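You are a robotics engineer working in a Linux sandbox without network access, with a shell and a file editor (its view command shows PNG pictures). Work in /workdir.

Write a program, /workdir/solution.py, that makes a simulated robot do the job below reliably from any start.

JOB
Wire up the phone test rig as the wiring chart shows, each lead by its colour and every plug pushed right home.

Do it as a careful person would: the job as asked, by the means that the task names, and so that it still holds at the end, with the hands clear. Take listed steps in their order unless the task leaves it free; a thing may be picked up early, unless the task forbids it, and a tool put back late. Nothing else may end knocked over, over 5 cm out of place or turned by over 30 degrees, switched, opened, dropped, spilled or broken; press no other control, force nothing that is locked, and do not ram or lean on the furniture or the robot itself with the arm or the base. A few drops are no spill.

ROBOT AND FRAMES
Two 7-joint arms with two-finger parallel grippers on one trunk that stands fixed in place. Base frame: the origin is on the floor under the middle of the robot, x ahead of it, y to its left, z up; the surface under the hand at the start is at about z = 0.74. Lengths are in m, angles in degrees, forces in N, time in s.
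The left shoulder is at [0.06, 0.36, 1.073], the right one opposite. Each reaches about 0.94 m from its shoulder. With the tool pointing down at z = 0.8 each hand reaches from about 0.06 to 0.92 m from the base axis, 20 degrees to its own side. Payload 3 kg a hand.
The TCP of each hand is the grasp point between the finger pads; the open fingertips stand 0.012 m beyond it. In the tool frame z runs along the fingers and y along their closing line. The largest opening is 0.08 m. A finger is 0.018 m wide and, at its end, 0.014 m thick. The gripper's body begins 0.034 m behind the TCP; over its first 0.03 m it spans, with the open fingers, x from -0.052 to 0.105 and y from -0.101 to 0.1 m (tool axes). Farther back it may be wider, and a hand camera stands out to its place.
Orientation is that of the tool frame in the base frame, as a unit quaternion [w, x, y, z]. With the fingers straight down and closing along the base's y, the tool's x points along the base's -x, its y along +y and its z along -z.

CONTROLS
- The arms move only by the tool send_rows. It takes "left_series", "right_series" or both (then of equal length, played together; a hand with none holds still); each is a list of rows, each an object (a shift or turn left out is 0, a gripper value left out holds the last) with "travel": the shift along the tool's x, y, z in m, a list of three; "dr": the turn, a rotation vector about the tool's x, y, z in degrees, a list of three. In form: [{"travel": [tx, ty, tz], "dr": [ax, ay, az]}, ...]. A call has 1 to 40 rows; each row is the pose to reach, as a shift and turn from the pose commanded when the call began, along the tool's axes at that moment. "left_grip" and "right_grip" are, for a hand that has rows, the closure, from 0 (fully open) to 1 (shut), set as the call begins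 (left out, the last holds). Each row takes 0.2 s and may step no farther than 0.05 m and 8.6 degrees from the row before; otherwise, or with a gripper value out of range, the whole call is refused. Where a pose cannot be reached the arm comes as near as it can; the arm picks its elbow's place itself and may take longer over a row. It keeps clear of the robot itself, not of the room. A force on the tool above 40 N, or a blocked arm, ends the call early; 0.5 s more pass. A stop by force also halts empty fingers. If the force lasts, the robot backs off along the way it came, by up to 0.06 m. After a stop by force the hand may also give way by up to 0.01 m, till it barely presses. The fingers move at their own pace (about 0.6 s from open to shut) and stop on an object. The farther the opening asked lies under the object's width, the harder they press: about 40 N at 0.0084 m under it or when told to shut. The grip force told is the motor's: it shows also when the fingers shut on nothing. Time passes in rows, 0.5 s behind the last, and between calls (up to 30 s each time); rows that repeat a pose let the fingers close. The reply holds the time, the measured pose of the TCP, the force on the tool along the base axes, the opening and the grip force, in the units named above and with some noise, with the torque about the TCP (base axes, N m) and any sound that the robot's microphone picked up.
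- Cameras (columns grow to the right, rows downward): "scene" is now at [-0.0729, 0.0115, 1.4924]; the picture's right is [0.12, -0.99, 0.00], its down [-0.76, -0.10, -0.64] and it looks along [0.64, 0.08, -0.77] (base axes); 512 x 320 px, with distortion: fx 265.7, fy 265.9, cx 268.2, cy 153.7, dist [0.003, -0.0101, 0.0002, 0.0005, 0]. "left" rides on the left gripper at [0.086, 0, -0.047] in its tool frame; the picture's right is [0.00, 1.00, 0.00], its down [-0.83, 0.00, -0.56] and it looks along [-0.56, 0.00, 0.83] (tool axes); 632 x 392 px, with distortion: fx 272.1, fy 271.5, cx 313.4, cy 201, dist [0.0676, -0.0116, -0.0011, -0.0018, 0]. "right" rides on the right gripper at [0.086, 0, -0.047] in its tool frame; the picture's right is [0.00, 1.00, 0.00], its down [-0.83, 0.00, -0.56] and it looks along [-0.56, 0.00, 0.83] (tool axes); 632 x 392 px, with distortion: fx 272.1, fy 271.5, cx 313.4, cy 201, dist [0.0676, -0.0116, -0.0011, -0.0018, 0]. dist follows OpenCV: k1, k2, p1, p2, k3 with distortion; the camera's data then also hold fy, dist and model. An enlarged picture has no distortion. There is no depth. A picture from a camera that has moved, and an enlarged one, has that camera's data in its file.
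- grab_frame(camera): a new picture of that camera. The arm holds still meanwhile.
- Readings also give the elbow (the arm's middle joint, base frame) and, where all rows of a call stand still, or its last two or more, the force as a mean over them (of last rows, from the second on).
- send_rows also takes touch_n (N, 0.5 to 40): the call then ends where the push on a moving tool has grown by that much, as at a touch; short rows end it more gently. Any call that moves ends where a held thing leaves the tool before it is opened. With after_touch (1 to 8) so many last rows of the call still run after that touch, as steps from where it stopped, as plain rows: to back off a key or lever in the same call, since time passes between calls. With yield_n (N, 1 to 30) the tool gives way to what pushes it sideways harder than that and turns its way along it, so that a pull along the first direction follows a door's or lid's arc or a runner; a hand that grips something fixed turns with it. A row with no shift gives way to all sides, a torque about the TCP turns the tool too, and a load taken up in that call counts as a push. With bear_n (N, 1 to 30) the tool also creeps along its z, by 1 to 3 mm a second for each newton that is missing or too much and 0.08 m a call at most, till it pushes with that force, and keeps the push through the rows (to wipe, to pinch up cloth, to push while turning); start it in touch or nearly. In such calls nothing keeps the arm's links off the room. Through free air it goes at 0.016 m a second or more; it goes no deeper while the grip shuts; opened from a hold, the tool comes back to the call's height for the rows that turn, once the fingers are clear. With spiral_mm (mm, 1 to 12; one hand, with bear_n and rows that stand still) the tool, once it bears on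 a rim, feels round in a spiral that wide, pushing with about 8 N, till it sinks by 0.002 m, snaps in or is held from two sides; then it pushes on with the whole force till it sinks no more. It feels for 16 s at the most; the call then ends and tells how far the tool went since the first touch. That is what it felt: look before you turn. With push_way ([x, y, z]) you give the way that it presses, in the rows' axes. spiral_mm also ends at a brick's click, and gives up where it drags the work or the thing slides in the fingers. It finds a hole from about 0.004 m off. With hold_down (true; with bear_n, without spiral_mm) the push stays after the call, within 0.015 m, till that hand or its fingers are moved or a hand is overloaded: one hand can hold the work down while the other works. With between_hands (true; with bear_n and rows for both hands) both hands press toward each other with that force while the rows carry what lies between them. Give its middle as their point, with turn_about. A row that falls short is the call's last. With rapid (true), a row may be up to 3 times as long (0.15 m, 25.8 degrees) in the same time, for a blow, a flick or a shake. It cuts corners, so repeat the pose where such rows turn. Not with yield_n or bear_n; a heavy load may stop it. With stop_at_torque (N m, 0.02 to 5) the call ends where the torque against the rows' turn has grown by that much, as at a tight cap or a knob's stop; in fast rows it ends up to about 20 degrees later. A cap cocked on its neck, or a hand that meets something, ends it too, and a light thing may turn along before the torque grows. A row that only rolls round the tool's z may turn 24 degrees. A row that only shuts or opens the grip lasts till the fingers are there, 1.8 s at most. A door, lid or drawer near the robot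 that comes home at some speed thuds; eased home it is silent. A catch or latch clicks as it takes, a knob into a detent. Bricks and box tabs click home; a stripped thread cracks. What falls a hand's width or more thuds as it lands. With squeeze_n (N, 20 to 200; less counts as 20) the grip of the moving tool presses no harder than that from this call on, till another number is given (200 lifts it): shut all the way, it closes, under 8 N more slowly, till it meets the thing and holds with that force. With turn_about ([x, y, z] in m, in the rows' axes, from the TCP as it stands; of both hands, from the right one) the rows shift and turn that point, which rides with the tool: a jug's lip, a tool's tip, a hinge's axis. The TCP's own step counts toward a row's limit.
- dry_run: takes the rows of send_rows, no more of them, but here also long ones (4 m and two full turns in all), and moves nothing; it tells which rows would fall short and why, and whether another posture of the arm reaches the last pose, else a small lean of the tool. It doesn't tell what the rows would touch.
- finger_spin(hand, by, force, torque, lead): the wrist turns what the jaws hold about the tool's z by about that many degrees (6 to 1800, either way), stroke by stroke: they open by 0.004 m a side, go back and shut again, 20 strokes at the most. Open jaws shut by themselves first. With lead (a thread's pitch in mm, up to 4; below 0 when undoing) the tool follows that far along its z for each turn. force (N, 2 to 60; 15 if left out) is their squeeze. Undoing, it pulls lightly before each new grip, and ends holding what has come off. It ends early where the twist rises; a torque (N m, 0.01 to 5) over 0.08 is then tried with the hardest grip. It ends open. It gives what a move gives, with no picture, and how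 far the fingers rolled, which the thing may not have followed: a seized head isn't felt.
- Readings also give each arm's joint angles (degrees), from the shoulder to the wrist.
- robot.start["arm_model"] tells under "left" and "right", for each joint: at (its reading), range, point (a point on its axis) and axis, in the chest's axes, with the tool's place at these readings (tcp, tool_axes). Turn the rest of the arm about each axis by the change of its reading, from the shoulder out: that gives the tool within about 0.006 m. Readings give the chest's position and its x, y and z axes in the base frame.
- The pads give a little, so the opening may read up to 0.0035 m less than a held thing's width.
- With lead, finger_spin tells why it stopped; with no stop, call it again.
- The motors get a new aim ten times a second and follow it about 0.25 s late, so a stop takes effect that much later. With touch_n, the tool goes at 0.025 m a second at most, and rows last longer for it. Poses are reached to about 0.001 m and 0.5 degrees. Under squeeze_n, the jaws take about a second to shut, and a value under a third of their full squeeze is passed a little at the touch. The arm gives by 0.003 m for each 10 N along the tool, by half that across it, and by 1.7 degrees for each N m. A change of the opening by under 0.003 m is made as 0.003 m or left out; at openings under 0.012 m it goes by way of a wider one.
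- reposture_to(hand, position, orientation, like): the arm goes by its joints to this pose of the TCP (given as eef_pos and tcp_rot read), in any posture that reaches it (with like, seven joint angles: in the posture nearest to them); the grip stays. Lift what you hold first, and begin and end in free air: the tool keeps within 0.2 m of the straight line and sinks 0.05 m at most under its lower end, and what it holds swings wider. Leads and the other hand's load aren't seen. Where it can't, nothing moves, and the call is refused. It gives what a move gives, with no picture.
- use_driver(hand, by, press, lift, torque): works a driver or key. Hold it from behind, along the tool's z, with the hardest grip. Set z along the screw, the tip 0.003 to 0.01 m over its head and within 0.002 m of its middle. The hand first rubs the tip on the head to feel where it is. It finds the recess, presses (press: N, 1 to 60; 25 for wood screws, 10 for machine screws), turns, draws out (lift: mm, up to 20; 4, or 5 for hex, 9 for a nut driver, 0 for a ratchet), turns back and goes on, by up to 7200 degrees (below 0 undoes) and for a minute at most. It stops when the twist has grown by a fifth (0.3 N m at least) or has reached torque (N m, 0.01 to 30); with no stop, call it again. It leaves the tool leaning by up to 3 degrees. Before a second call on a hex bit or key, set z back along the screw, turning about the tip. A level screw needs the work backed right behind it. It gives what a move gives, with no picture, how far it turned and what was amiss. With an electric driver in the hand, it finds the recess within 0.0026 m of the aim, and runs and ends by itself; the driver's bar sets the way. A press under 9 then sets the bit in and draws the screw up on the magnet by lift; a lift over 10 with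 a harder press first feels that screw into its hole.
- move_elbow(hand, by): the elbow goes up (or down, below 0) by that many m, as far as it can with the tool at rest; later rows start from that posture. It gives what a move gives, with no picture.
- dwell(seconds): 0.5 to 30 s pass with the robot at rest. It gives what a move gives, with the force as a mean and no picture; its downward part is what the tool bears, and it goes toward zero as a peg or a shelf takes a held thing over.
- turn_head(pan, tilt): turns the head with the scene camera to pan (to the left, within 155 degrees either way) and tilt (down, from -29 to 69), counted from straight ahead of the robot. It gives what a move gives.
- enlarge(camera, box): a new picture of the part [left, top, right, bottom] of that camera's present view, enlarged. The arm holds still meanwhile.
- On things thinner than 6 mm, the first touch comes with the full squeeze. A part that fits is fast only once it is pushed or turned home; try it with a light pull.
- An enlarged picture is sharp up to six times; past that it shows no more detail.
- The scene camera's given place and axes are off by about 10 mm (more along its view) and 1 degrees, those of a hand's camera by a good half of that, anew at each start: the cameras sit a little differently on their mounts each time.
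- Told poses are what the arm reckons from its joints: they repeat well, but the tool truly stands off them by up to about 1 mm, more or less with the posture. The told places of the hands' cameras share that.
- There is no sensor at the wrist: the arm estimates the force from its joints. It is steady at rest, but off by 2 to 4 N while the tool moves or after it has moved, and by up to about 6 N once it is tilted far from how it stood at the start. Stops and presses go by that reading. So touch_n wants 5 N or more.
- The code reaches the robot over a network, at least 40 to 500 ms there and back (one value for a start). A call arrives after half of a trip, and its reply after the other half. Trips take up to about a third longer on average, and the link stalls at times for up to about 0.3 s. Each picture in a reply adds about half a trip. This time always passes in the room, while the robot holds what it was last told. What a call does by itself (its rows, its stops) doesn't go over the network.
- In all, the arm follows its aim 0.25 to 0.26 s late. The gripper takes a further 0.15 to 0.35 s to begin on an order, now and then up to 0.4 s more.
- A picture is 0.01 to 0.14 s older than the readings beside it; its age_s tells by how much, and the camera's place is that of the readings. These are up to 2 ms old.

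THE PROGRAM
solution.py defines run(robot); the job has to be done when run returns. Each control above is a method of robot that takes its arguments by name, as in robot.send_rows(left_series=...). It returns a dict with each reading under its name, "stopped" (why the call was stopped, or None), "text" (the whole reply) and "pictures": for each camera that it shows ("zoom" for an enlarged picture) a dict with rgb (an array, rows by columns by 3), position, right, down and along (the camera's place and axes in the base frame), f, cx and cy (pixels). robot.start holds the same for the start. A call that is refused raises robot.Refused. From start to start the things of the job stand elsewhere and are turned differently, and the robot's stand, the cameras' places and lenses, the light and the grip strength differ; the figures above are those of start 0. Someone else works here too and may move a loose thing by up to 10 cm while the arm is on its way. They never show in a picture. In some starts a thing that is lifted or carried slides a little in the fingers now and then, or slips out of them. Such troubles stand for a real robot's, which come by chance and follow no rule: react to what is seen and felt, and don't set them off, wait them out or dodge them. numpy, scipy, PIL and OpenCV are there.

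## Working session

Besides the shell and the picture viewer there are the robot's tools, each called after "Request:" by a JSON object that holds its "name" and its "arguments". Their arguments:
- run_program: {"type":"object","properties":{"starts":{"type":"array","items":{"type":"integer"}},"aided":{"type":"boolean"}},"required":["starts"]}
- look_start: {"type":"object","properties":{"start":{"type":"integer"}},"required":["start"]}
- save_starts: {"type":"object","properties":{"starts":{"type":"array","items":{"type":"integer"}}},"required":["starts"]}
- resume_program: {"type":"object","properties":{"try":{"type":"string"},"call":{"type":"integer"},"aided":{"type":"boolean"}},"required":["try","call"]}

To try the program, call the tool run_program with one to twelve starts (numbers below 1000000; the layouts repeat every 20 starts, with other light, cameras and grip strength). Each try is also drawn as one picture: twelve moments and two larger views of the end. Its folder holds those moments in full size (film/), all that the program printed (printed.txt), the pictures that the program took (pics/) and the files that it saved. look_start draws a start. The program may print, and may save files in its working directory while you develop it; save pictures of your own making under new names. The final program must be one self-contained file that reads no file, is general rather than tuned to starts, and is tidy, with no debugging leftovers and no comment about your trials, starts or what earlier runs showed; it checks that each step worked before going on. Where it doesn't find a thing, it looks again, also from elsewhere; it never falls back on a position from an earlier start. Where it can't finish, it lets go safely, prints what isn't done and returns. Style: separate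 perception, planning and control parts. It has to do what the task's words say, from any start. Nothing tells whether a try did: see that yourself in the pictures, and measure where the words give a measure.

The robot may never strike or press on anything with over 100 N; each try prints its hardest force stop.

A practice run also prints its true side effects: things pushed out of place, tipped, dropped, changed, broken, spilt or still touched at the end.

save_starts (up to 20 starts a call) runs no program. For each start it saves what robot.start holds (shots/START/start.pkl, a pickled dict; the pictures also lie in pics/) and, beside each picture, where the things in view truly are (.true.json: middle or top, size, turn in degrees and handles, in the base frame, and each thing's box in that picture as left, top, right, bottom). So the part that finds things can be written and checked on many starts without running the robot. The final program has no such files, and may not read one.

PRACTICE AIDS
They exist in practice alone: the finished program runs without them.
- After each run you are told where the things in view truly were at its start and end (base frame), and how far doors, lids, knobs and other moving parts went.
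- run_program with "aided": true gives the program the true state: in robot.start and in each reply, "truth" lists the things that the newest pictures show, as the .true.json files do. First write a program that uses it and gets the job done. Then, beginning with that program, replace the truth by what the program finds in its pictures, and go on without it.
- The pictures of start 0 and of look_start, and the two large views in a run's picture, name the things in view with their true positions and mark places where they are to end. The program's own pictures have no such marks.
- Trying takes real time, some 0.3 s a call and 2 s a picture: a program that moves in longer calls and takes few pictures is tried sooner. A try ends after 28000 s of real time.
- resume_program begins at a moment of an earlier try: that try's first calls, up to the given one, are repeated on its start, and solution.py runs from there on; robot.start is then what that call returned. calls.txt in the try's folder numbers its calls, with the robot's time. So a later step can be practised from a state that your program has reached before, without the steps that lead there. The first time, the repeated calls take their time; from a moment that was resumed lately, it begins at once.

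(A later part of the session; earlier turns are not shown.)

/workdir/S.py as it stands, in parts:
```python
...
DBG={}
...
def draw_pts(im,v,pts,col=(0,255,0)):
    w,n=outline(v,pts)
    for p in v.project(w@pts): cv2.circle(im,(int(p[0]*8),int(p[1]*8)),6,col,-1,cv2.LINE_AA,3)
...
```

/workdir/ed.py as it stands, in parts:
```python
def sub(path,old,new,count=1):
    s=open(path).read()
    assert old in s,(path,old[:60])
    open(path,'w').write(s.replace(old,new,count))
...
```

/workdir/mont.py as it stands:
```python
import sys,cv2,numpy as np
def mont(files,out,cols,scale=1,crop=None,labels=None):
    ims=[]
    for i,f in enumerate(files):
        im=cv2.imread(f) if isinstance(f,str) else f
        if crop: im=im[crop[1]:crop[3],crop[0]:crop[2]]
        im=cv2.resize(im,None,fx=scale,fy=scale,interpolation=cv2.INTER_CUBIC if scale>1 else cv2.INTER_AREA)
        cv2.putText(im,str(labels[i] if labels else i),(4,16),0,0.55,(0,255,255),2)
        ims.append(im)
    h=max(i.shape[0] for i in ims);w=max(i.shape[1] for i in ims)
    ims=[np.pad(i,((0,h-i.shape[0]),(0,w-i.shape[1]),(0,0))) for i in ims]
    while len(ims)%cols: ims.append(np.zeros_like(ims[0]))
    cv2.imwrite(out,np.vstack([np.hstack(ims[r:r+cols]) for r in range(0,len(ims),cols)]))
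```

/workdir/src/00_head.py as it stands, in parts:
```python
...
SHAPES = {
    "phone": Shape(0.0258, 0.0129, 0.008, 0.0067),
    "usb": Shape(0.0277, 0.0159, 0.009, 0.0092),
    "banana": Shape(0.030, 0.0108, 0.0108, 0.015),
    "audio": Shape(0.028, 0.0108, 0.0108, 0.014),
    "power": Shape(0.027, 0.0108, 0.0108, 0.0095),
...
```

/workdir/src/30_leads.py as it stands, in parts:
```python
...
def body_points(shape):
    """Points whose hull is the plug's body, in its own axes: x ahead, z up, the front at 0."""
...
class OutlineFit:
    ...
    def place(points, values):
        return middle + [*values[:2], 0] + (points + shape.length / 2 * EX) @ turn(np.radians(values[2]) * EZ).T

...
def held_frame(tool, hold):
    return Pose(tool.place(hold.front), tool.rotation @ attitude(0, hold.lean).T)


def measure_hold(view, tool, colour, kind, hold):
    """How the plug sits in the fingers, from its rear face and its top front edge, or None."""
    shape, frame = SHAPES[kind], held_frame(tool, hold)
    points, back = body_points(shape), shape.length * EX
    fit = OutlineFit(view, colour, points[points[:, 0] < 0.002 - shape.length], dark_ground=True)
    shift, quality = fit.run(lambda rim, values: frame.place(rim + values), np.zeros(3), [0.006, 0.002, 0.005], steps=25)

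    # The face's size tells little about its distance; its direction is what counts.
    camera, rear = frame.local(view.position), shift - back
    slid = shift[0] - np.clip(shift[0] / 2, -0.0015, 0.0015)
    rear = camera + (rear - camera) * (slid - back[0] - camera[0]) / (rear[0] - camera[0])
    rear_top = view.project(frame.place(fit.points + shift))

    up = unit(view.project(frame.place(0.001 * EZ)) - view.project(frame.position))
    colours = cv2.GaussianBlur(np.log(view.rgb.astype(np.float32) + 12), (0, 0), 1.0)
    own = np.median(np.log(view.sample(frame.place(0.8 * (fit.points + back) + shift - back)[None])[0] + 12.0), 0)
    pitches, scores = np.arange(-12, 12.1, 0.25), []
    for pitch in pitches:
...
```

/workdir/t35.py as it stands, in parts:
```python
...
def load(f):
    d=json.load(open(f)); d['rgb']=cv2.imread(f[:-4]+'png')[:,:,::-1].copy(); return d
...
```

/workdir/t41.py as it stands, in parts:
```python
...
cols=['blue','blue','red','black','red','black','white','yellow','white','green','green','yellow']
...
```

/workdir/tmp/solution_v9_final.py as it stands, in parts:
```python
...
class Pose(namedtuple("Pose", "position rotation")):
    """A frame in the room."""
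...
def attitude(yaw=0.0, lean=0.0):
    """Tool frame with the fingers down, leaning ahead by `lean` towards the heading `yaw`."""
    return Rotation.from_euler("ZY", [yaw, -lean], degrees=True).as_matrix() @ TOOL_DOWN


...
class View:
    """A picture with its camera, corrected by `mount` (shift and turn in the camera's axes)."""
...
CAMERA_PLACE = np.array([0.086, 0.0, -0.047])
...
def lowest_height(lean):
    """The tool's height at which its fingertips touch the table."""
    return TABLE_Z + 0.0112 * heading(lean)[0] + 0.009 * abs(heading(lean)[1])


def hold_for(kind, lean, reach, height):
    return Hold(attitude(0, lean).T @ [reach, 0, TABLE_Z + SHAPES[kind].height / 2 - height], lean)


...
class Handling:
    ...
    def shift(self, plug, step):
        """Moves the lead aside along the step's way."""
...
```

```bash
cd /workdir && cat > t42.py <<'EOF'
# the pictures in which a run measured a held plug (camera low and right before the rig)
import sys,glob,json,numpy as np
from mont import mont
run,side=sys.argv[1],sys.argv[2]
F=[f for f in sorted(glob.glob(f'runs/{run}/pics/*.png'),key=lambda f:int(f.split('/')[-1].split('_')[0])) if '/000_' not in f]
sel=[]
for i,f in enumerate(F):
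    d=json.load(open(f[:-3]+'json'))
    if 'zoom' in f and abs(d['f']/272-3.5)<0.25 and d['position'][2]<0.86 and (d['position'][1]>float(sys.argv[3]))==(side=='left'): sel.append(i); print(i,f.split('/')[-1],np.round(d['position'],3))
mont([F[i] for i in sel],'tmp/b.png',3,0.7,labels=sel)
EOF
python3 t42.py 023_start64 left 0.02
```

```text
88 220_zoom.png [0.507 0.034 0.8  ]
98 255_zoom.png [0.503 0.176 0.786]
107 289_zoom.png [0.506 0.228 0.784]
115 318_zoom.png [0.506 0.309 0.782]
129 366_zoom.png [0.503 0.135 0.784]
138 401_zoom.png [0.5   0.135 0.779]
146 431_zoom.png [0.508 0.071 0.801]
154 464_zoom.png [0.5   0.136 0.779]
207 678_zoom.png [0.501 0.136 0.786]
```

View /workdir/tmp/b.png

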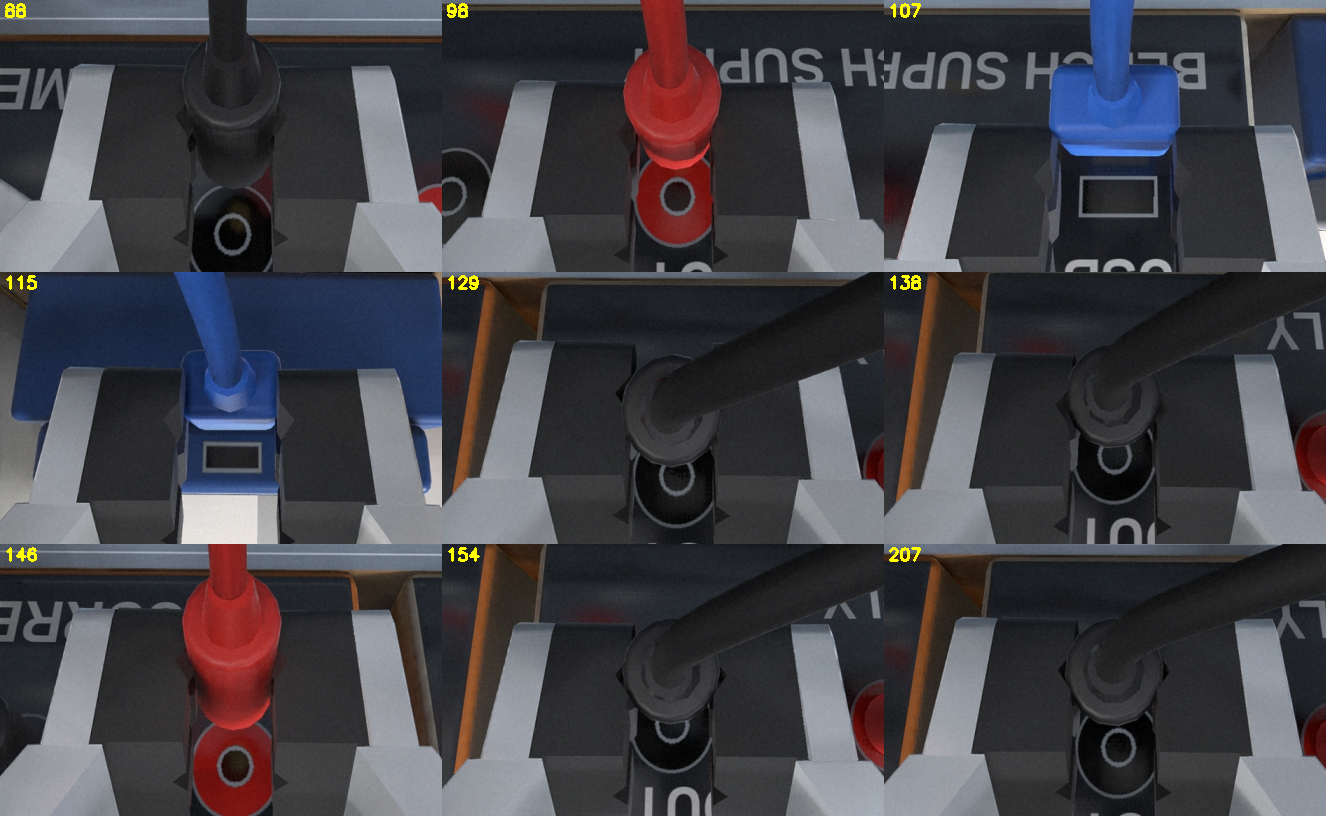

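```bash
cd /workdir && cat > t43.py <<'EOF'
from S import *
F=pickle.load(open('tmp/finals.pkl','rb'))
mount,places=F['runs/023_start64'][0]['left']
ims=[]
for n in ('366','401','464','678'):
    p=load(f'runs/023_start64/pics/{n}_zoom')
    # the tool's pose from the seated pose that the sighting pose was derived from
    hold=hold_for('banana',28,0.024,lowest_height(28)+0.0012)
    R=attitude(0,28); tool=Pose(np.array(p['position'])-R@CAMERA_PLACE,R)
    v=View(p,mount); h=measure_hold(v,tool,'black','banana',hold)
    d=DBG['hold']; print(n,{k:np.round(x,2) for k,x in d.items()}, 'front rel. socket',np.round(1000*(held_frame(tool,h).position-places[3]),1))
    fr=held_frame(tool,hold); pts=body_points(SHAPES['banana']); pts=pts[pts[:,0]<0.002-0.03]
    im=p['rgb'][:,:,::-1].copy(); im=np.clip(im*2.0,0,255).astype(np.uint8); draw_pts(im,v,fr.place(pts+d['shift']/1000)); ims.append(im[30:330,160:480])
cv2.imwrite('tmp/b.png',np.hstack(ims))
EOF
python3 t43.py; grep -n -A40 "def measure_hold" src/30_leads.py | grep -n "DEBUG"; awk '$1>=328 && $1<=345' runs/023_start64/calls.txt | head -20
```

```text
366 {'shift': array([ 7.56,  1.  , -4.32]), 'q': np.float64(0.7), 'up': np.float64(-4.18), 'pitch': np.float64(-0.5), 'edge': np.float32(0.77)} front rel. socket [-23.5  -0.7  -6.4]
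401 {'shift': array([ 4.46,  1.53, -0.6 ]), 'q': np.float64(0.69), 'up': np.float64(-0.51), 'pitch': np.float64(0.75), 'edge': np.float32(0.62)} front rel. socket [-29.3   0.2  -7.1]
464 {'shift': array([2.9 , 1.58, 0.19]), 'q': np.float64(0.66), 'up': np.float64(0.27), 'pitch': np.float64(1.25), 'edge': np.float32(0.58)} front rel. socket [-31.4   0.7  -6.2]
678 {'shift': array([2.6 , 1.66, 0.39]), 'q': np.float64(0.52), 'up': np.float64(0.45), 'pitch': np.float64(1.75), 'edge': np.float32(0.81)} front rel. socket [-30.7   0.8   1.3]
32:352-    DEBUG("hold", shift=shift * 1000, q=quality, up=rear[2] * 1000, pitch=pitch, edge=max(scores))
328 625.6 s send_rows
329 627.2 s send_rows
330 628.9 s send_rows
331 630.6 s send_rows
332 632.4 s send_rows
333 640.4 s send_rows
334 642.4 s send_rows
335 642.8 s enlarge
336 643.4 s grab_frame
337 644.2 s enlarge
338 644.9 s enlarge
339 647.2 s send_rows
340 647.5 s enlarge
341 648.0 s grab_frame
342 651.7 s send_rows
343 652.1 s enlarge
344 653.5 s send_rows
345 656.5 s send_rows
```

View /workdir/tmp/b.png

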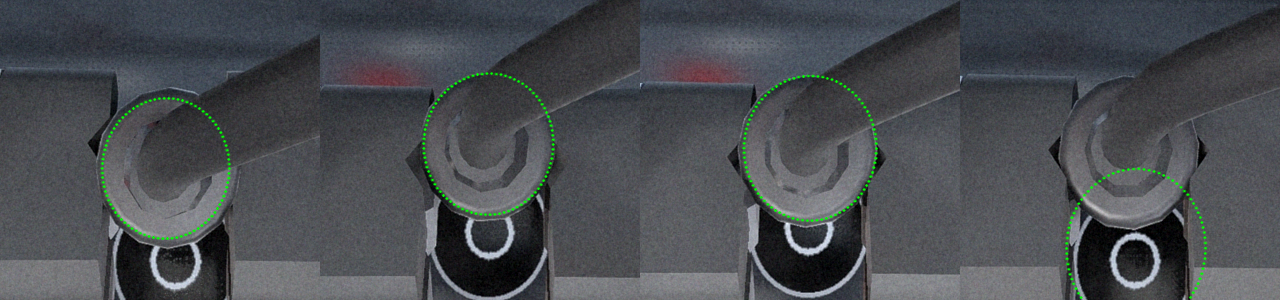

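```bash
cd /workdir && cat >> t41.py <<'EOF'
print()
ok=[r for r in R if r['snap'] is not None]
s=np.array([r['s'][0] for r in ok]); used=s-np.clip(s/2,-1.5,1.5); true=used-np.array([r['snap'] for r in ok]); black=np.array([cols[r['k']]=='black' for r in ok])
for name,u in (('now',used),('0.5',np.where(s>0,0.5*s,used)),('0.4',np.where(s>0,0.4*s,used)),('0.33',np.where(s>0,s/3,used)),('cap2',np.minimum(used,2)),('cap2.5',np.minimum(used,2.5))):
    e=u-true; print(name,'all',np.percentile(e,[0,1,5,50,95,99,100]).round(1),'black',np.percentile(e[black],[0,5,50,95,100]).round(1),'rms %.2f'%np.sqrt((e**2).mean()))
EOF
python3 t41.py | tail -6
```

```text
now all [-2.1 -1.8 -1.4  0.1  2.2  3.2  4.3] black [-0.5  0.   1.6  3.1  3.6] rms 1.10
0.5 all [-2.1 -1.8 -1.4  0.1  1.9  2.4  3.2] black [-0.5  0.   1.3  2.4  3.2] rms 0.97
0.4 all [-2.1 -1.8 -1.5  0.   1.6  2.   2.9] black [-0.6 -0.1  1.   2.   2.9] rms 0.89
0.33 all [-2.1 -1.8 -1.5  0.   1.4  1.9  2.7] black [-0.9 -0.3  0.8  1.8  2.7] rms 0.86
cap2 all [-2.1 -1.8 -1.5  0.1  1.8  2.3  3.3] black [-1.6 -0.   1.4  2.2  3.3] rms 0.98
cap2.5 all [-2.1 -1.8 -1.4  0.1  1.9  2.4  3.3] black [-1.1 -0.   1.5  2.4  3.3] rms 1.00
```

```bash
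cd /workdir && python3 - <<'EOF'
from ed import *
l='src/30_leads.py'
sub(l,'''    # The face's size tells little about its distance; its direction is what counts.''','''    # The face's size tells little about its distance, least where its bevel makes it look small; its direction counts.''')
sub(l,'''    slid = shift[0] - np.clip(shift[0] / 2, -0.0015, 0.0015)''','''    slid = min(0.4 * shift[0], shift[0] / 2, shift[0] + 0.0015)''')
EOF
cp -r src tmp/src_v10 && ./mk.sh final && python3 tidy.py && diff tmp/solution_v9_final.py solution.py; cp solution.py tmp/solution_v10_final.py
```

```text
1834 solution.py
attrs set()
default never overridden outline count
max line 128 lines>130: 0 >120: 34
63a64,66
> # How far the body of a round plug sinks into its socket's face when it is home.
> SUNK = {"banana": 0.0007, "audio": 0.0002, "power": 0.0003}
> 
698,699c701,702
<     fit = OutlineFit(view, colour, body_points(SHAPES[kind]))
<     shift, quality = fit.run(lambda points, values: place + points + [*values, 0], [-0.004, 0], [0.007, 0.002], steps=29)
---
>     fit, home = OutlineFit(view, colour, body_points(SHAPES[kind])), place + SUNK.get(kind, 0.0) * EX
>     shift, quality = fit.run(lambda points, values: home + points + [*values, 0], [-0.004, 0], [0.006, 0.002], steps=29)
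702a706,711
> def out_of_line(outs):
>     """Which of a row of sockets have plugs that stand out further than the rest. This shows a much finer gap."""
>     row = {k: out for k, out in outs.items() if out is not None}
>     return {k for k, out in row.items() if len(row) > 4 and out > np.median(list(row.values())) + 0.0005}
> 
> 
718c727
<     # The face's size tells little about its distance; its direction is what counts.
---
>     # The face's size tells little about its distance, least where its bevel makes it look small; its direction counts.
720c729
<     slid = shift[0] - np.clip(shift[0] / 2, -0.0015, 0.0015)
---
>     slid = min(0.4 * shift[0], shift[0] / 2, shift[0] + 0.0015)
1347,1348c1356
<         room = min([abs(other.offset - self.socket.offset) - SHAPES[other.kind].width / 2 for other in neighbours] + [1.0])
<         self.loose_fit = float(np.clip(2 * (room - 0.015), self.shape.width + 0.0025, self.shape.width + 0.007))
---
>         self.room = min([abs(other.offset - self.socket.offset) - SHAPES[other.kind].width / 2 for other in neighbours] + [1.0])
1352a1361,1364
>     def loose_fit(self, play):
>         """The opening that leaves the plug in its socket this much play, as far as its neighbours allow."""
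>         return float(np.clip(2 * (self.room - 0.015), self.shape.width + 0.0025, self.shape.width + play))
> 
1496c1508
<         """Stops pushing and opens the fingers, no wider than the plug's neighbours allow."""
---
>         """Stops pushing and opens the fingers a little."""
1498c1510
<         self.arm.set_fingers(self.loose_fit)
---
>         self.arm.set_fingers(self.loose_fit(0.007))
1527c1539,1541
<         self.hover_over(seated_pose(self.place - out * EX, self.devices.second_hold(self.place, self.kind)), self.loose_fit)
---
>         pose = seated_pose(self.place - out * EX, self.devices.second_hold(self.place, self.kind))
>         self.hover_over(pose, self.loose_fit(0.012))
>         self.arm.carry(pose, near=0.002)
1540c1554
< MOST_STEPS = 44
---
> MOST_STEPS = 48
1553c1567
<         self.tries = np.zeros(len(SOCKETS), int)
---
>         self.tries, self.pushes = np.zeros((2, len(SOCKETS)), int)
1658,1660c1672,1676
<         """Looks which of these sockets have their plugs home, and in which they only stick."""
<         for k in sockets:
<             out = measure_seat(arm.look(arm.sockets[k] - 0.015 * EX, 5), self.colours[k], SOCKETS[k].kind, arm.sockets[k])
---
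>         """Looks which of these sockets have their plugs home, and which need another push. A fine gap gets two at most."""
>         outs = {k: measure_seat(arm.look(arm.sockets[k] - 0.015 * EX, 5), self.colours[k], SOCKETS[k].kind, arm.sockets[k])
>                 for k in sockets}
>         proud = {k for k in out_of_line(outs) if self.pushes[k] < 2}
>         for k, out in outs.items():
1663c1679
<             if out is not None and out < 0.0013:
---
>             if out is not None and out < 0.0015 and k not in proud:
1743a1760,1761
>             self.pushes[k] += 1
>             self.doubtful.add(k)
1768c1786
<         """Stops pressing and opens the fingers a little."""
---
>         """After a mishap, stops pressing and lets go of what the fingers may hold."""
```

Request:
{"name": "run_program", "arguments": {"starts": [84,83,86,91,92,94,96,97,99,90,98,82], "aided": false}}

```text
start 84: the program ran to its end; ended at 1131 s after 575 calls; force stops 0; side effects: none; picture: runs/027_start84/film.png
truly, at the start (base frame, m): blue lead middle [0.492, 0.331, 0.742]; blue phone plug middle [0.599, 0.36, 0.744], turned -89.0 degrees; blue usb plug middle [0.6, 0.304, 0.744], turned -89.0 degrees; red lead middle [0.407, 0.077, 0.742]; red banana plug middle [0.519, 0.101, 0.745], turned -92.0 degrees; red banana plug middle [0.517, 0.045, 0.745], turned -92.0 degrees; black lead middle [0.434, 0.232, 0.742]; black banana plug middle [0.549, 0.233, 0.745], turned -104.0 degrees; black banana plug middle [0.536, 0.179, 0.745], turned -104.0 degrees; white lead middle [0.539, 0.036, 0.742]; white usb plug middle [0.614, 0.105, 0.744], turned -119.0 degrees; white phone plug middle [0.587, 0.056, 0.744], turned -119.0 degrees; yellow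 lead middle [0.389, -0.221, 0.742]; yellow usb plug middle [0.477, -0.153, 0.744], turned -67.0 degrees; yellow power plug middle [0.5, -0.204, 0.745], turned -67.0 degrees; green lead middle [0.517, -0.226, 0.743]
truly, at the end (base frame, m): blue lead middle [0.535, 0.269, 0.759]; blue phone plug middle [0.641, 0.311, 0.776], turned -90.0 degrees; blue usb plug middle [0.641, 0.23, 0.776], turned -90.0 degrees; red lead middle [0.535, 0.123, 0.758]; red banana plug middle [0.643, 0.178, 0.776], turned -90.0 degrees; red banana plug middle [0.643, 0.072, 0.776], turned -90.0 degrees; black lead middle [0.534, 0.085, 0.759]; black banana plug middle [0.643, 0.136, 0.776], turned -90.0 degrees; black banana plug middle [0.643, 0.034, 0.776], turned -90.0 degrees; white lead middle [0.557, -0.112, 0.76]; white usb plug middle [0.641, -0.008, 0.776], turned -90.0 degrees; white phone plug middle [0.64, -0.136, 0.776], turned -92.0 degrees; yellow lead middle [0.549, -0.159, 0.759]; yellow usb plug middle [0.641, -0.048, 0.776], turned -89.0 degrees; yellow power plug middle [0.642, -0.271, 0.776], turned -90.0 degrees; green lead middle [0.536, -0.201, 0.759]
Going on from a new look: the fingers didn't close on the yellow lead alone.
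All twelve plugs are home.

start 83: the program ran to its end; ended at 684 s after 445 calls; force stops 0; side effects: none; picture: runs/027_start83/film.png
truly, at the start (base frame, m): blue lead middle [0.448, 0.308, 0.742]; blue phone plug middle [0.556, 0.28, 0.744], turned -119.0 degrees; blue usb plug middle [0.529, 0.231, 0.744], turned -119.0 degrees; red lead middle [0.462, 0.082, 0.742]; red banana plug middle [0.578, 0.074, 0.745], turned -112.0 degrees; red banana plug middle [0.556, 0.022, 0.745], turned -112.0 degrees; black lead middle [0.415, 0.184, 0.742]; black banana plug middle [0.526, 0.156, 0.745], turned -118.0 degrees; black banana plug middle [0.5, 0.107, 0.745], turned -118.0 degrees; white lead middle [0.446, -0.195, 0.742]; white usb plug middle [0.523, -0.118, 0.744], turned -64.0 degrees; white phone plug middle [0.555, -0.165, 0.744], turned -60.0 degrees; yellow lead middle [0.36, -0.321, 0.742]; yellow usb plug middle [0.471, -0.307, 0.744], turned -97.0 degrees; yellow power plug middle [0.464, -0.362, 0.745], turned -97.0 degrees; green lead middle [0.385, -0.226, 0.743]
truly, at the end (base frame, m): blue lead middle [0.485, 0.223, 0.759]; blue phone plug middle [0.591, 0.261, 0.776], turned -90.0 degrees; blue usb plug middle [0.591, 0.18, 0.776], turned -90.0 degrees; red lead middle [0.485, 0.069, 0.758]; red banana plug middle [0.593, 0.128, 0.776], turned -90.0 degrees; red banana plug middle [0.593, 0.022, 0.776], turned -90.0 degrees; black lead middle [0.484, 0.034, 0.76]; black banana plug middle [0.593, 0.086, 0.776], turned -91.0 degrees; black banana plug middle [0.593, -0.016, 0.776], turned -90.0 degrees; white lead middle [0.488, -0.122, 0.758]; white usb plug middle [0.591, -0.058, 0.776], turned -90.0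 degrees; white phone plug middle [0.591, -0.187, 0.776], turned -90.0 degrees; yellow lead middle [0.498, -0.21, 0.763]; yellow usb plug middle [0.591, -0.098, 0.776], turned -90.0 degrees; yellow power plug middle [0.592, -0.321, 0.776], turned -90.0 degrees; green lead middle [0.485, -0.241, 0.757]
All twelve plugs are home.

start 86: the program ran to its end; ended at 724 s after 453 calls; force stops 0; side effects: none; picture: runs/027_start86/film.png
truly, at the start (base frame, m): blue lead middle [0.508, 0.323, 0.742]; blue phone plug middle [0.605, 0.378, 0.744], turned -75.0 degrees; blue usb plug middle [0.62, 0.324, 0.744], turned -75.0 degrees; red lead middle [0.476, 0.004, 0.743]; red banana plug middle [0.551, 0.089, 0.745], turned -58.0 degrees; red banana plug middle [0.587, 0.041, 0.745], turned -61.0 degrees; black lead middle [0.42, 0.172, 0.742]; black banana plug middle [0.53, 0.204, 0.745], turned -88.0 degrees; black banana plug middle [0.532, 0.148, 0.745], turned -88.0 degrees; white lead middle [0.484, -0.026, 0.744]; white usb plug middle [0.597, -0.017, 0.745], turned -98.0 degrees; white phone plug middle [0.584, -0.071, 0.744], turned -100.0 degrees; yellow lead middle [0.34, -0.285, 0.741]; yellow usb plug middle [0.434, -0.225, 0.744], turned -72.0 degrees; yellow power plug middle [0.452, -0.277, 0.745], turned -72.0 degrees; green lead middle [0.38, -0.152, 0.742]
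truly, at the end (base frame, m): blue lead middle [0.535, 0.268, 0.759]; blue phone plug middle [0.641, 0.311, 0.776], turned -90.0 degrees; blue usb plug middle [0.641, 0.23, 0.776], turned -90.0 degrees; red lead middle [0.542, 0.098, 0.758]; red banana plug middle [0.643, 0.178, 0.776], turned -90.0 degrees; red banana plug middle [0.643, 0.072, 0.776], turned -90.0 degrees; black lead middle [0.534, 0.087, 0.758]; black banana plug middle [0.643, 0.136, 0.776], turned -90.0 degrees; black banana plug middle [0.643, 0.034, 0.776], turned -90.0 degrees; white lead middle [0.553, -0.033, 0.76]; white usb plug middle [0.641, -0.008, 0.776], turned -90.0 degrees; white phone plug middle [0.641, -0.137, 0.776], turned -90.0 degrees; yellow lead middle [0.549, -0.158, 0.761]; yellow usb plug middle [0.641, -0.048, 0.776], turned -90.0 degrees; yellow power plug middle [0.642, -0.271, 0.776], turned -91.0 degrees; green lead middle [0.544, -0.17, 0.762]
All twelve plugs are home.

start 91: the program ran to its end; ended at 846 s after 453 calls; force stops 0; side effects: none; picture: runs/027_start91/film.png
truly, at the start (base frame, m): blue lead middle [0.402, 0.317, 0.742]; blue phone plug middle [0.512, 0.336, 0.744], turned -95.0 degrees; blue usb plug middle [0.508, 0.28, 0.744], turned -95.0 degrees; red lead middle [0.425, 0.105, 0.744]; red banana plug middle [0.54, 0.099, 0.746], turned -108.0 degrees; red banana plug middle [0.521, 0.04, 0.745], turned -109.0 degrees; black lead middle [0.462, 0.133, 0.742]; black banana plug middle [0.542, 0.215, 0.745], turned -58.0 degrees; black banana plug middle [0.572, 0.168, 0.745], turned -57.0 degrees; white lead middle [0.401, -0.061, 0.742]; white usb plug middle [0.504, -0.019, 0.744], turned -82.0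 degrees; white phone plug middle [0.511, -0.074, 0.744], turned -82.0 degrees; yellow lead middle [0.408, -0.268, 0.742]; yellow usb plug middle [0.504, -0.212, 0.744], turned -74.0 degrees; yellow power plug middle [0.52, -0.266, 0.745], turned -74.0 degrees; green lead middle [0.503, -0.168, 0.742]
truly, at the end (base frame, m): blue lead middle [0.535, 0.273, 0.759]; blue phone plug middle [0.641, 0.311, 0.776], turned -90.0 degrees; blue usb plug middle [0.641, 0.23, 0.776], turned -90.0 degrees; red lead middle [0.535, 0.126, 0.758]; red banana plug middle [0.643, 0.178, 0.776], turned -90.0 degrees; red banana plug middle [0.643, 0.072, 0.776], turned -90.0 degrees; black lead middle [0.534, 0.083, 0.759]; black banana plug middle [0.643, 0.136, 0.776], turned -90.0 degrees; black banana plug middle [0.643, 0.034, 0.776], turned -90.0 degrees; white lead middle [0.54, -0.089, 0.758]; white usb plug middle [0.641, -0.008, 0.776], turned -90.0 degrees; white phone plug middle [0.641, -0.137, 0.776], turned -90.0 degrees; yellow lead middle [0.548, -0.158, 0.763]; yellow usb plug middle [0.641, -0.048, 0.776], turned -89.0 degrees; yellow power plug middle [0.642, -0.271, 0.776], turned -91.0 degrees; green lead middle [0.536, -0.183, 0.758]
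All twelve plugs are home.

start 92: the program ran to its end; ended at 633 s after 439 calls; force stops 0; side effects: none; picture: runs/027_start92/film.png
truly, at the start (base frame, m): blue lead middle [0.54, 0.23, 0.742]; blue phone plug middle [0.639, 0.282, 0.744], turned -77.0 degrees; blue usb plug middle [0.652, 0.228, 0.744], turned -77.0 degrees; red lead middle [0.547, 0.071, 0.742]; red banana plug middle [0.662, 0.05, 0.745], turned -119.0 degrees; red banana plug middle [0.635, 0.001, 0.745], turned -119.0 degrees; black lead middle [0.491, 0.155, 0.742]; black banana plug middle [0.606, 0.151, 0.745], turned -106.0 degrees; black banana plug middle [0.59, 0.097, 0.745], turned -106.0 degrees; white lead middle [0.517, -0.062, 0.742]; white usb plug middle [0.628, -0.055, 0.744], turned -101.0 degrees; white phone plug middle [0.617, -0.11, 0.744], turned -101.0 degrees; yellow lead middle [0.513, -0.293, 0.742]; yellow usb plug middle [0.625, -0.305, 0.744], turned -110.0 degrees; yellow power plug middle [0.606, -0.357, 0.745], turned -110.0 degrees; green lead middle [0.523, -0.172, 0.742]
truly, at the end (base frame, m): blue lead middle [0.585, 0.223, 0.759]; blue phone plug middle [0.691, 0.261, 0.776], turned -90.0 degrees; blue usb plug middle [0.691, 0.18, 0.776], turned -90.0 degrees; red lead middle [0.586, 0.061, 0.759]; red banana plug middle [0.693, 0.128, 0.776], turned -90.0 degrees; red banana plug middle [0.693, 0.022, 0.776], turned -90.0 degrees; black lead middle [0.585, 0.041, 0.757]; black banana plug middle [0.693, 0.086, 0.776], turned -90.0 degrees; black banana plug middle [0.693, -0.016, 0.776], turned -90.0 degrees; white lead middle [0.588, -0.121, 0.758]; white usb plug middle [0.691, -0.058, 0.776], turned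 -90.0 degrees; white phone plug middle [0.691, -0.187, 0.776], turned -91.0 degrees; yellow lead middle [0.598, -0.209, 0.763]; yellow usb plug middle [0.691, -0.098, 0.776], turned -90.0 degrees; yellow power plug middle [0.692, -0.321, 0.776], turned -90.0 degrees; green lead middle [0.585, -0.244, 0.757]
The left arm keeps its posture: it found no way there; nothing moved
All twelve plugs are home.

start 94: the program ran to its end; ended at 751 s after 423 calls; force stops 0; side effects: none; picture: runs/027_start94/film.png
truly, at the start (base frame, m): blue lead middle [0.373, 0.175, 0.742]; blue phone plug middle [0.48, 0.203, 0.744], turned -89.0 degrees; blue usb plug middle [0.481, 0.147, 0.744], turned -89.0 degrees; red lead middle [0.421, -0.085, 0.742]; red banana plug middle [0.526, -0.038, 0.745], turned -80.0 degrees; red banana plug middle [0.535, -0.093, 0.745], turned -80.0 degrees; black lead middle [0.409, 0.053, 0.742]; black banana plug middle [0.516, 0.096, 0.745], turned -82.0 degrees; black banana plug middle [0.523, 0.041, 0.745], turned -82.0 degrees; white lead middle [0.419, -0.164, 0.742]; white usb plug middle [0.529, -0.145, 0.744], turned -94.0 degrees; white phone plug middle [0.524, -0.2, 0.744], turned -94.0 degrees; yellow lead middle [0.339, -0.43, 0.743]; yellow usb plug middle [0.428, -0.363, 0.745], turned -68.0 degrees; yellow power plug middle [0.451, -0.414, 0.745], turned -68.0 degrees; green lead middle [0.447, -0.339, 0.742]
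truly, at the end (base frame, m): blue lead middle [0.485, 0.118, 0.759]; blue phone plug middle [0.591, 0.161, 0.776], turned -90.0 degrees; blue usb plug middle [0.591, 0.08, 0.776], turned -90.0 degrees; red lead middle [0.485, -0.025, 0.758]; red banana plug middle [0.593, 0.028, 0.776], turned -90.0 degrees; red banana plug middle [0.593, -0.078, 0.776], turned -90.0 degrees; black lead middle [0.484, -0.066, 0.759]; black banana plug middle [0.593, -0.014, 0.776], turned -90.0 degrees; black banana plug middle [0.593, -0.116, 0.776], turned -90.0 degrees; white lead middle [0.489, -0.237, 0.759]; white usb plug middle [0.591, -0.158, 0.776], turned -90.0 degrees; white phone plug middle [0.59, -0.287, 0.776], turned -90.0 degrees; yellow lead middle [0.498, -0.309, 0.764]; yellow usb plug middle [0.591, -0.198, 0.776], turned -90.0 degrees; yellow power plug middle [0.592, -0.421, 0.776], turned -90.0 degrees; green lead middle [0.487, -0.33, 0.758]
All twelve plugs are home.

start 96: the program ran to its end; ended at 783 s after 479 calls; force stops 0; side effects: none; picture: runs/027_start96/film.png
truly, at the start (base frame, m): blue lead middle [0.41, 0.297, 0.742]; blue phone plug middle [0.517, 0.33, 0.744], turned -87.0 degrees; blue usb plug middle [0.519, 0.274, 0.744], turned -87.0 degrees; red lead middle [0.387, 0.068, 0.742]; red banana plug middle [0.499, 0.09, 0.745], turned -94.0 degrees; red banana plug middle [0.496, 0.034, 0.745], turned -94.0 degrees; black lead middle [0.376, 0.143, 0.742]; black banana plug middle [0.483, 0.182, 0.745], turned -84.0 degrees; black banana plug middle [0.489, 0.127, 0.745], turned -84.0 degrees; white lead middle [0.339, -0.082, 0.742]; white usb plug middle [0.441, -0.037, 0.744], turned -81.0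 degrees; white phone plug middle [0.449, -0.092, 0.744], turned -81.0 degrees; yellow lead middle [0.412, -0.368, 0.742]; yellow usb plug middle [0.508, -0.311, 0.744], turned -74.0 degrees; yellow power plug middle [0.524, -0.365, 0.745], turned -74.0 degrees; green lead middle [0.438, -0.253, 0.742]
truly, at the end (base frame, m): blue lead middle [0.485, 0.219, 0.759]; blue phone plug middle [0.591, 0.261, 0.776], turned -90.0 degrees; blue usb plug middle [0.591, 0.18, 0.776], turned -90.0 degrees; red lead middle [0.485, 0.079, 0.758]; red banana plug middle [0.593, 0.128, 0.776], turned -90.0 degrees; red banana plug middle [0.593, 0.022, 0.776], turned -90.0 degrees; black lead middle [0.484, 0.033, 0.759]; black banana plug middle [0.593, 0.086, 0.776], turned -90.0 degrees; black banana plug middle [0.593, -0.016, 0.776], turned -90.0 degrees; white lead middle [0.488, -0.118, 0.758]; white usb plug middle [0.591, -0.058, 0.776], turned -90.0 degrees; white phone plug middle [0.591, -0.187, 0.776], turned -91.0 degrees; yellow lead middle [0.499, -0.208, 0.761]; yellow usb plug middle [0.591, -0.098, 0.776], turned -90.0 degrees; yellow power plug middle [0.592, -0.321, 0.776], turned -91.0 degrees; green lead middle [0.494, -0.221, 0.763]
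Going on from a new look: the black plug slipped out of the fingers.
All twelve plugs are home.

start 97: the program ran to its end; ended at 705 s after 449 calls; force stops 0; side effects: none; picture: runs/027_start97/film.png
truly, at the start (base frame, m): blue lead middle [0.535, 0.28, 0.742]; blue phone plug middle [0.646, 0.284, 0.744], turned -103.0 degrees; blue usb plug middle [0.634, 0.229, 0.744], turned -103.0 degrees; red lead middle [0.435, -0.016, 0.742]; red banana plug middle [0.541, 0.028, 0.745], turned -82.0 degrees; red banana plug middle [0.549, -0.028, 0.745], turned -82.0 degrees; black lead middle [0.439, 0.083, 0.742]; black banana plug middle [0.539, 0.14, 0.745], turned -74.0 degrees; black banana plug middle [0.554, 0.086, 0.745], turned -74.0 degrees; white lead middle [0.377, -0.103, 0.742]; white usb plug middle [0.486, -0.082, 0.744], turned -93.0 degrees; yellow lead middle [0.352, -0.377, 0.742]; yellow usb plug middle [0.454, -0.331, 0.744], turned -80.0 degrees; green lead middle [0.487, -0.295, 0.742]; green audio plug middle [0.597, -0.28, 0.745], turned -90.0 degrees; green audio plug middle [0.597, -0.336, 0.745], turned -90.0 degrees
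truly, at the end (base frame, m): blue lead middle [0.535, 0.169, 0.759]; blue phone plug middle [0.641, 0.211, 0.776], turned -90.0 degrees; blue usb plug middle [0.641, 0.13, 0.776], turned -90.0 degrees; red lead middle [0.535, 0.025, 0.758]; red banana plug middle [0.643, 0.078, 0.776], turned -90.0 degrees; red banana plug middle [0.643, -0.028, 0.776], turned -90.0 degrees; black lead middle [0.534, -0.017, 0.759]; black banana plug middle [0.643, 0.036, 0.776], turned -90.0 degrees; black banana plug middle [0.643, -0.066, 0.776], turned -90.0 degrees; white lead middle [0.538, -0.172, 0.758]; white usb plug middle [0.641, -0.108, 0.776], turned -90.0 degrees; white phone plug middle [0.641, -0.237, 0.776], turned -91.0 degrees; yellow lead middle [0.549, -0.261, 0.763]; yellow usb plug middle [0.641, -0.148, 0.776], turned -90.0 degrees; yellow power plug middle [0.642, -0.371, 0.776], turned -90.0 degrees; green lead middle [0.537, -0.279, 0.758]
All twelve plugs are home.

start 99: the program ran to its end; ended at 717 s after 451 calls; force stops 0; side effects: none; picture: runs/027_start99/film.png
truly, at the start (base frame, m): blue lead middle [0.54, 0.411, 0.742]; blue phone plug middle [0.644, 0.449, 0.744], turned -84.0 degrees; blue usb plug middle [0.65, 0.394, 0.744], turned -84.0 degrees; red lead middle [0.536, 0.103, 0.742]; red banana plug middle [0.638, 0.154, 0.745], turned -78.0 degrees; red banana plug middle [0.65, 0.099, 0.745], turned -78.0 degrees; black lead middle [0.47, 0.227, 0.742]; black banana plug middle [0.581, 0.253, 0.745], turned -91.0 degrees; black banana plug middle [0.581, 0.197, 0.745], turned -91.0 degrees; white lead middle [0.542, 0.023, 0.742]; white usb plug middle [0.653, 0.034, 0.744], turned -99.0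 degrees; white phone plug middle [0.643, -0.022, 0.744], turned -99.0 degrees; yellow lead middle [0.414, -0.139, 0.742]; yellow usb plug middle [0.521, -0.105, 0.744], turned -87.0 degrees; yellow power plug middle [0.524, -0.161, 0.746], turned -87.0 degrees; green lead middle [0.562, -0.159, 0.742]
truly, at the end (base frame, m): blue lead middle [0.585, 0.318, 0.758]; blue phone plug middle [0.691, 0.361, 0.776], turned -90.0 degrees; blue usb plug middle [0.691, 0.28, 0.776], turned -90.0 degrees; red lead middle [0.585, 0.175, 0.758]; red banana plug middle [0.693, 0.228, 0.776], turned -90.0 degrees; red banana plug middle [0.693, 0.122, 0.776], turned -90.0 degrees; black lead middle [0.584, 0.133, 0.76]; black banana plug middle [0.693, 0.186, 0.776], turned -90.0 degrees; black banana plug middle [0.693, 0.084, 0.776], turned -90.0 degrees; white lead middle [0.588, -0.018, 0.758]; white usb plug middle [0.691, 0.042, 0.776], turned -90.0 degrees; white phone plug middle [0.691, -0.087, 0.776], turned -91.0 degrees; yellow lead middle [0.599, -0.108, 0.761]; yellow usb plug middle [0.691, 0.002, 0.777], turned -90.0 degrees; yellow power plug middle [0.692, -0.221, 0.776], turned -91.0 degrees; green lead middle [0.594, -0.12, 0.763]
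All twelve plugs are home.

start 90: the program ran to its end; ended at 2756 s after 1340 calls; force stops 0; side effects: none; picture: runs/027_start90/film.png
truly, at the start (base frame, m): blue lead middle [0.376, 0.188, 0.742]; blue phone plug middle [0.486, 0.204, 0.744], turned -96.0 degrees; blue usb plug middle [0.48, 0.149, 0.744], turned -96.0 degrees; red lead middle [0.415, -0.139, 0.743]; red banana plug middle [0.498, -0.061, 0.745], turned -66.0 degrees; red banana plug middle [0.526, -0.11, 0.745], turned -61.0 degrees; black lead middle [0.411, 0.079, 0.742]; black banana plug middle [0.525, 0.091, 0.745], turned -98.0 degrees; black banana plug middle [0.517, 0.036, 0.745], turned -98.0 degrees; white lead middle [0.334, -0.164, 0.743]; white usb plug middle [0.439, -0.129, 0.745], turned -86.0 degrees; white phone plug middle [0.442, -0.175, 0.745], turned -82.0 degrees; yellow lead middle [0.438, -0.399, 0.743]; yellow usb plug middle [0.545, -0.402, 0.744], turned -105.0 degrees; yellow power plug middle [0.54, -0.458, 0.745], turned -108.0 degrees; green lead middle [0.398, -0.334, 0.743]
truly, at the end (base frame, m): blue lead middle [0.485, 0.118, 0.76]; blue phone plug middle [0.591, 0.161, 0.776], turned -90.0 degrees; blue usb plug middle [0.591, 0.08, 0.776], turned -90.0 degrees; red lead middle [0.511, -0.073, 0.758]; red banana plug middle [0.593, 0.028, 0.776], turned -89.0 degrees; red banana plug middle [0.593, -0.078, 0.776], turned -90.0 degrees; black lead middle [0.49, -0.076, 0.76]; black banana plug middle [0.593, -0.014, 0.776], turned -90.0 degrees; black banana plug middle [0.593, -0.116, 0.776], turned -90.0 degrees; white lead middle [0.49, -0.174, 0.758]; white usb plug middle [0.591, -0.157, 0.776], turned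 -93.0 degrees; white phone plug middle [0.546, -0.284, 0.747], turned -106.0 degrees; yellow lead middle [0.506, -0.324, 0.758]; yellow usb plug middle [0.59, -0.199, 0.776], turned -88.0 degrees; yellow power plug middle [0.592, -0.421, 0.776], turned -91.0 degrees; green lead middle [0.479, -0.358, 0.76]
Going on from a new look: the fingers didn't close on the green lead alone.
Going on from a new look: the yellow plug slipped out of the fingers.
Going on from a new look: the fingers didn't close on the green lead alone.
Going on from a new look: the right hand was stopped.
Going on from a new look: the fingers didn't close on the green lead alone.
Going on from a new look: the fingers didn't close on the green lead alone.
Going on from a new look: the white plug didn't find the red phone socket.
Going on from a new look: the green plug didn't find the speaker AUX socket.
Going on from a new look: the fingers didn't close on the white lead alone.
Going on from a new look: the white plug is no longer where it was.
Going on from a new look: the green plug didn't find the speaker AUX socket.
Going on from a new look: the green plug slipped out of the fingers.
Going on from a new look: the fingers didn't close on the white lead alone.
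Going on from a new look: the green plug sits badly in the fingers.
Going on from a new look: the white plug didn't find the red phone socket.
Going on from a new look: the fingers didn't close on the white lead alone.
Going on from a new look: the green plug sits badly in the fingers.
Going on from a new look: the white plug didn't find the red phone socket.
Going on from a new look: the white plug sits badly in the fingers.
Going on from a new look: the green plug slipped out of the fingers.
Not plugged in: red phone, speaker AUX.

start 98: the program ran to its end; ended at 790 s after 512 calls; force stops 0; side effects: none; picture: runs/027_start98/film.png
truly, at the start (base frame, m): blue lead middle [0.414, 0.232, 0.742]; blue phone plug middle [0.524, 0.244, 0.744], turned -98.0 degrees; blue usb plug middle [0.517, 0.189, 0.744], turned -98.0 degrees; red lead middle [0.496, 0.037, 0.743]; red banana plug middle [0.606, -0.002, 0.745], turned -120.0 degrees; red banana plug middle [0.571, -0.048, 0.745], turned -123.0 degrees; black lead middle [0.448, 0.086, 0.743]; black banana plug middle [0.559, 0.116, 0.745], turned -88.0 degrees; black banana plug middle [0.56, 0.064, 0.746], turned -89.0 degrees; white lead middle [0.517, -0.187, 0.742]; white usb plug middle [0.628, -0.179, 0.744], turned -100.0 degrees; white phone plug middle [0.618, -0.234, 0.744], turned -100.0 degrees; yellow lead middle [0.448, -0.344, 0.742]; yellow usb plug middle [0.554, -0.308, 0.744], turned -86.0 degrees; yellow power plug middle [0.559, -0.363, 0.745], turned -86.0 degrees; green lead middle [0.385, -0.179, 0.743]
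truly, at the end (base frame, m): blue lead middle [0.535, 0.172, 0.759]; blue phone plug middle [0.641, 0.211, 0.776], turned -90.0 degrees; blue usb plug middle [0.641, 0.13, 0.776], turned -90.0 degrees; red lead middle [0.535, 0.02, 0.759]; red banana plug middle [0.643, 0.078, 0.776], turned -90.0 degrees; red banana plug middle [0.643, -0.028, 0.776], turned -90.0 degrees; black lead middle [0.534, -0.013, 0.759]; black banana plug middle [0.643, 0.036, 0.776], turned -90.0 degrees; black banana plug middle [0.643, -0.066, 0.776], turned -90.0 degrees; white lead middle [0.539, -0.18, 0.757]; white usb plug middle [0.641, -0.108, 0.776], turned -90.0 degrees; white phone plug middle [0.64, -0.237, 0.775], turned -91.0 degrees; yellow lead middle [0.565, -0.233, 0.765]; yellow usb plug middle [0.641, -0.148, 0.776], turned -90.0 degrees; yellow power plug middle [0.642, -0.371, 0.776], turned -91.0 degrees; green lead middle [0.534, -0.295, 0.758]
Going on from a new look: the right hand was stopped.
All twelve plugs are home.

start 82: the program ran to its end; ended at 728 s after 461 calls; force stops 0; side effects: none; picture: runs/027_start82/film.png
truly, at the start (base frame, m): blue lead middle [0.362, 0.335, 0.742]; blue phone plug middle [0.468, 0.371, 0.744], turned -86.0 degrees; blue usb plug middle [0.472, 0.315, 0.744], turned -86.0 degrees; red lead middle [0.377, 0.201, 0.744]; red banana plug middle [0.487, 0.174, 0.745], turned -117.0 degrees; red banana plug middle [0.462, 0.125, 0.745], turned -118.0 degrees; black lead middle [0.463, 0.247, 0.743]; black banana plug middle [0.573, 0.284, 0.745], turned -86.0 degrees; black banana plug middle [0.576, 0.229, 0.745], turned -87.0 degrees; white lead middle [0.429, 0.098, 0.742]; white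 usb plug middle [0.539, 0.078, 0.744], turned -115.0 degrees; white phone plug middle [0.514, 0.027, 0.744], turned -115.0 degrees; yellow lead middle [0.461, -0.288, 0.742]; yellow usb plug middle [0.545, -0.214, 0.744], turned -63.0 degrees; yellow power plug middle [0.571, -0.263, 0.745], turned -63.0 degrees; green lead middle [0.414, -0.092, 0.742]
truly, at the end (base frame, m): blue lead middle [0.485, 0.323, 0.759]; blue phone plug middle [0.591, 0.361, 0.776], turned -90.0 degrees; blue usb plug middle [0.591, 0.28, 0.776], turned -90.0 degrees; red lead middle [0.486, 0.164, 0.758]; red banana plug middle [0.593, 0.228, 0.776], turned -90.0 degrees; red banana plug middle [0.593, 0.122, 0.776], turned -90.0 degrees; black lead middle [0.486, 0.147, 0.76]; black banana plug middle [0.593, 0.186, 0.776], turned -90.0 degrees; black banana plug middle [0.593, 0.084, 0.776], turned -90.0 degrees; white lead middle [0.487, -0.023, 0.76]; white usb plug middle [0.591, 0.042, 0.776], turned -90.0 degrees; white phone plug middle [0.591, -0.087, 0.776], turned -91.0 degrees; yellow lead middle [0.499, -0.11, 0.761]; yellow usb plug middle [0.591, 0.002, 0.776], turned -89.0 degrees; yellow power plug middle [0.592, -0.221, 0.776], turned -90.0 degrees; green lead middle [0.486, -0.139, 0.754]
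Going on from a new look: the fingers didn't close on the yellow lead alone.
All twelve plugs are home.
```

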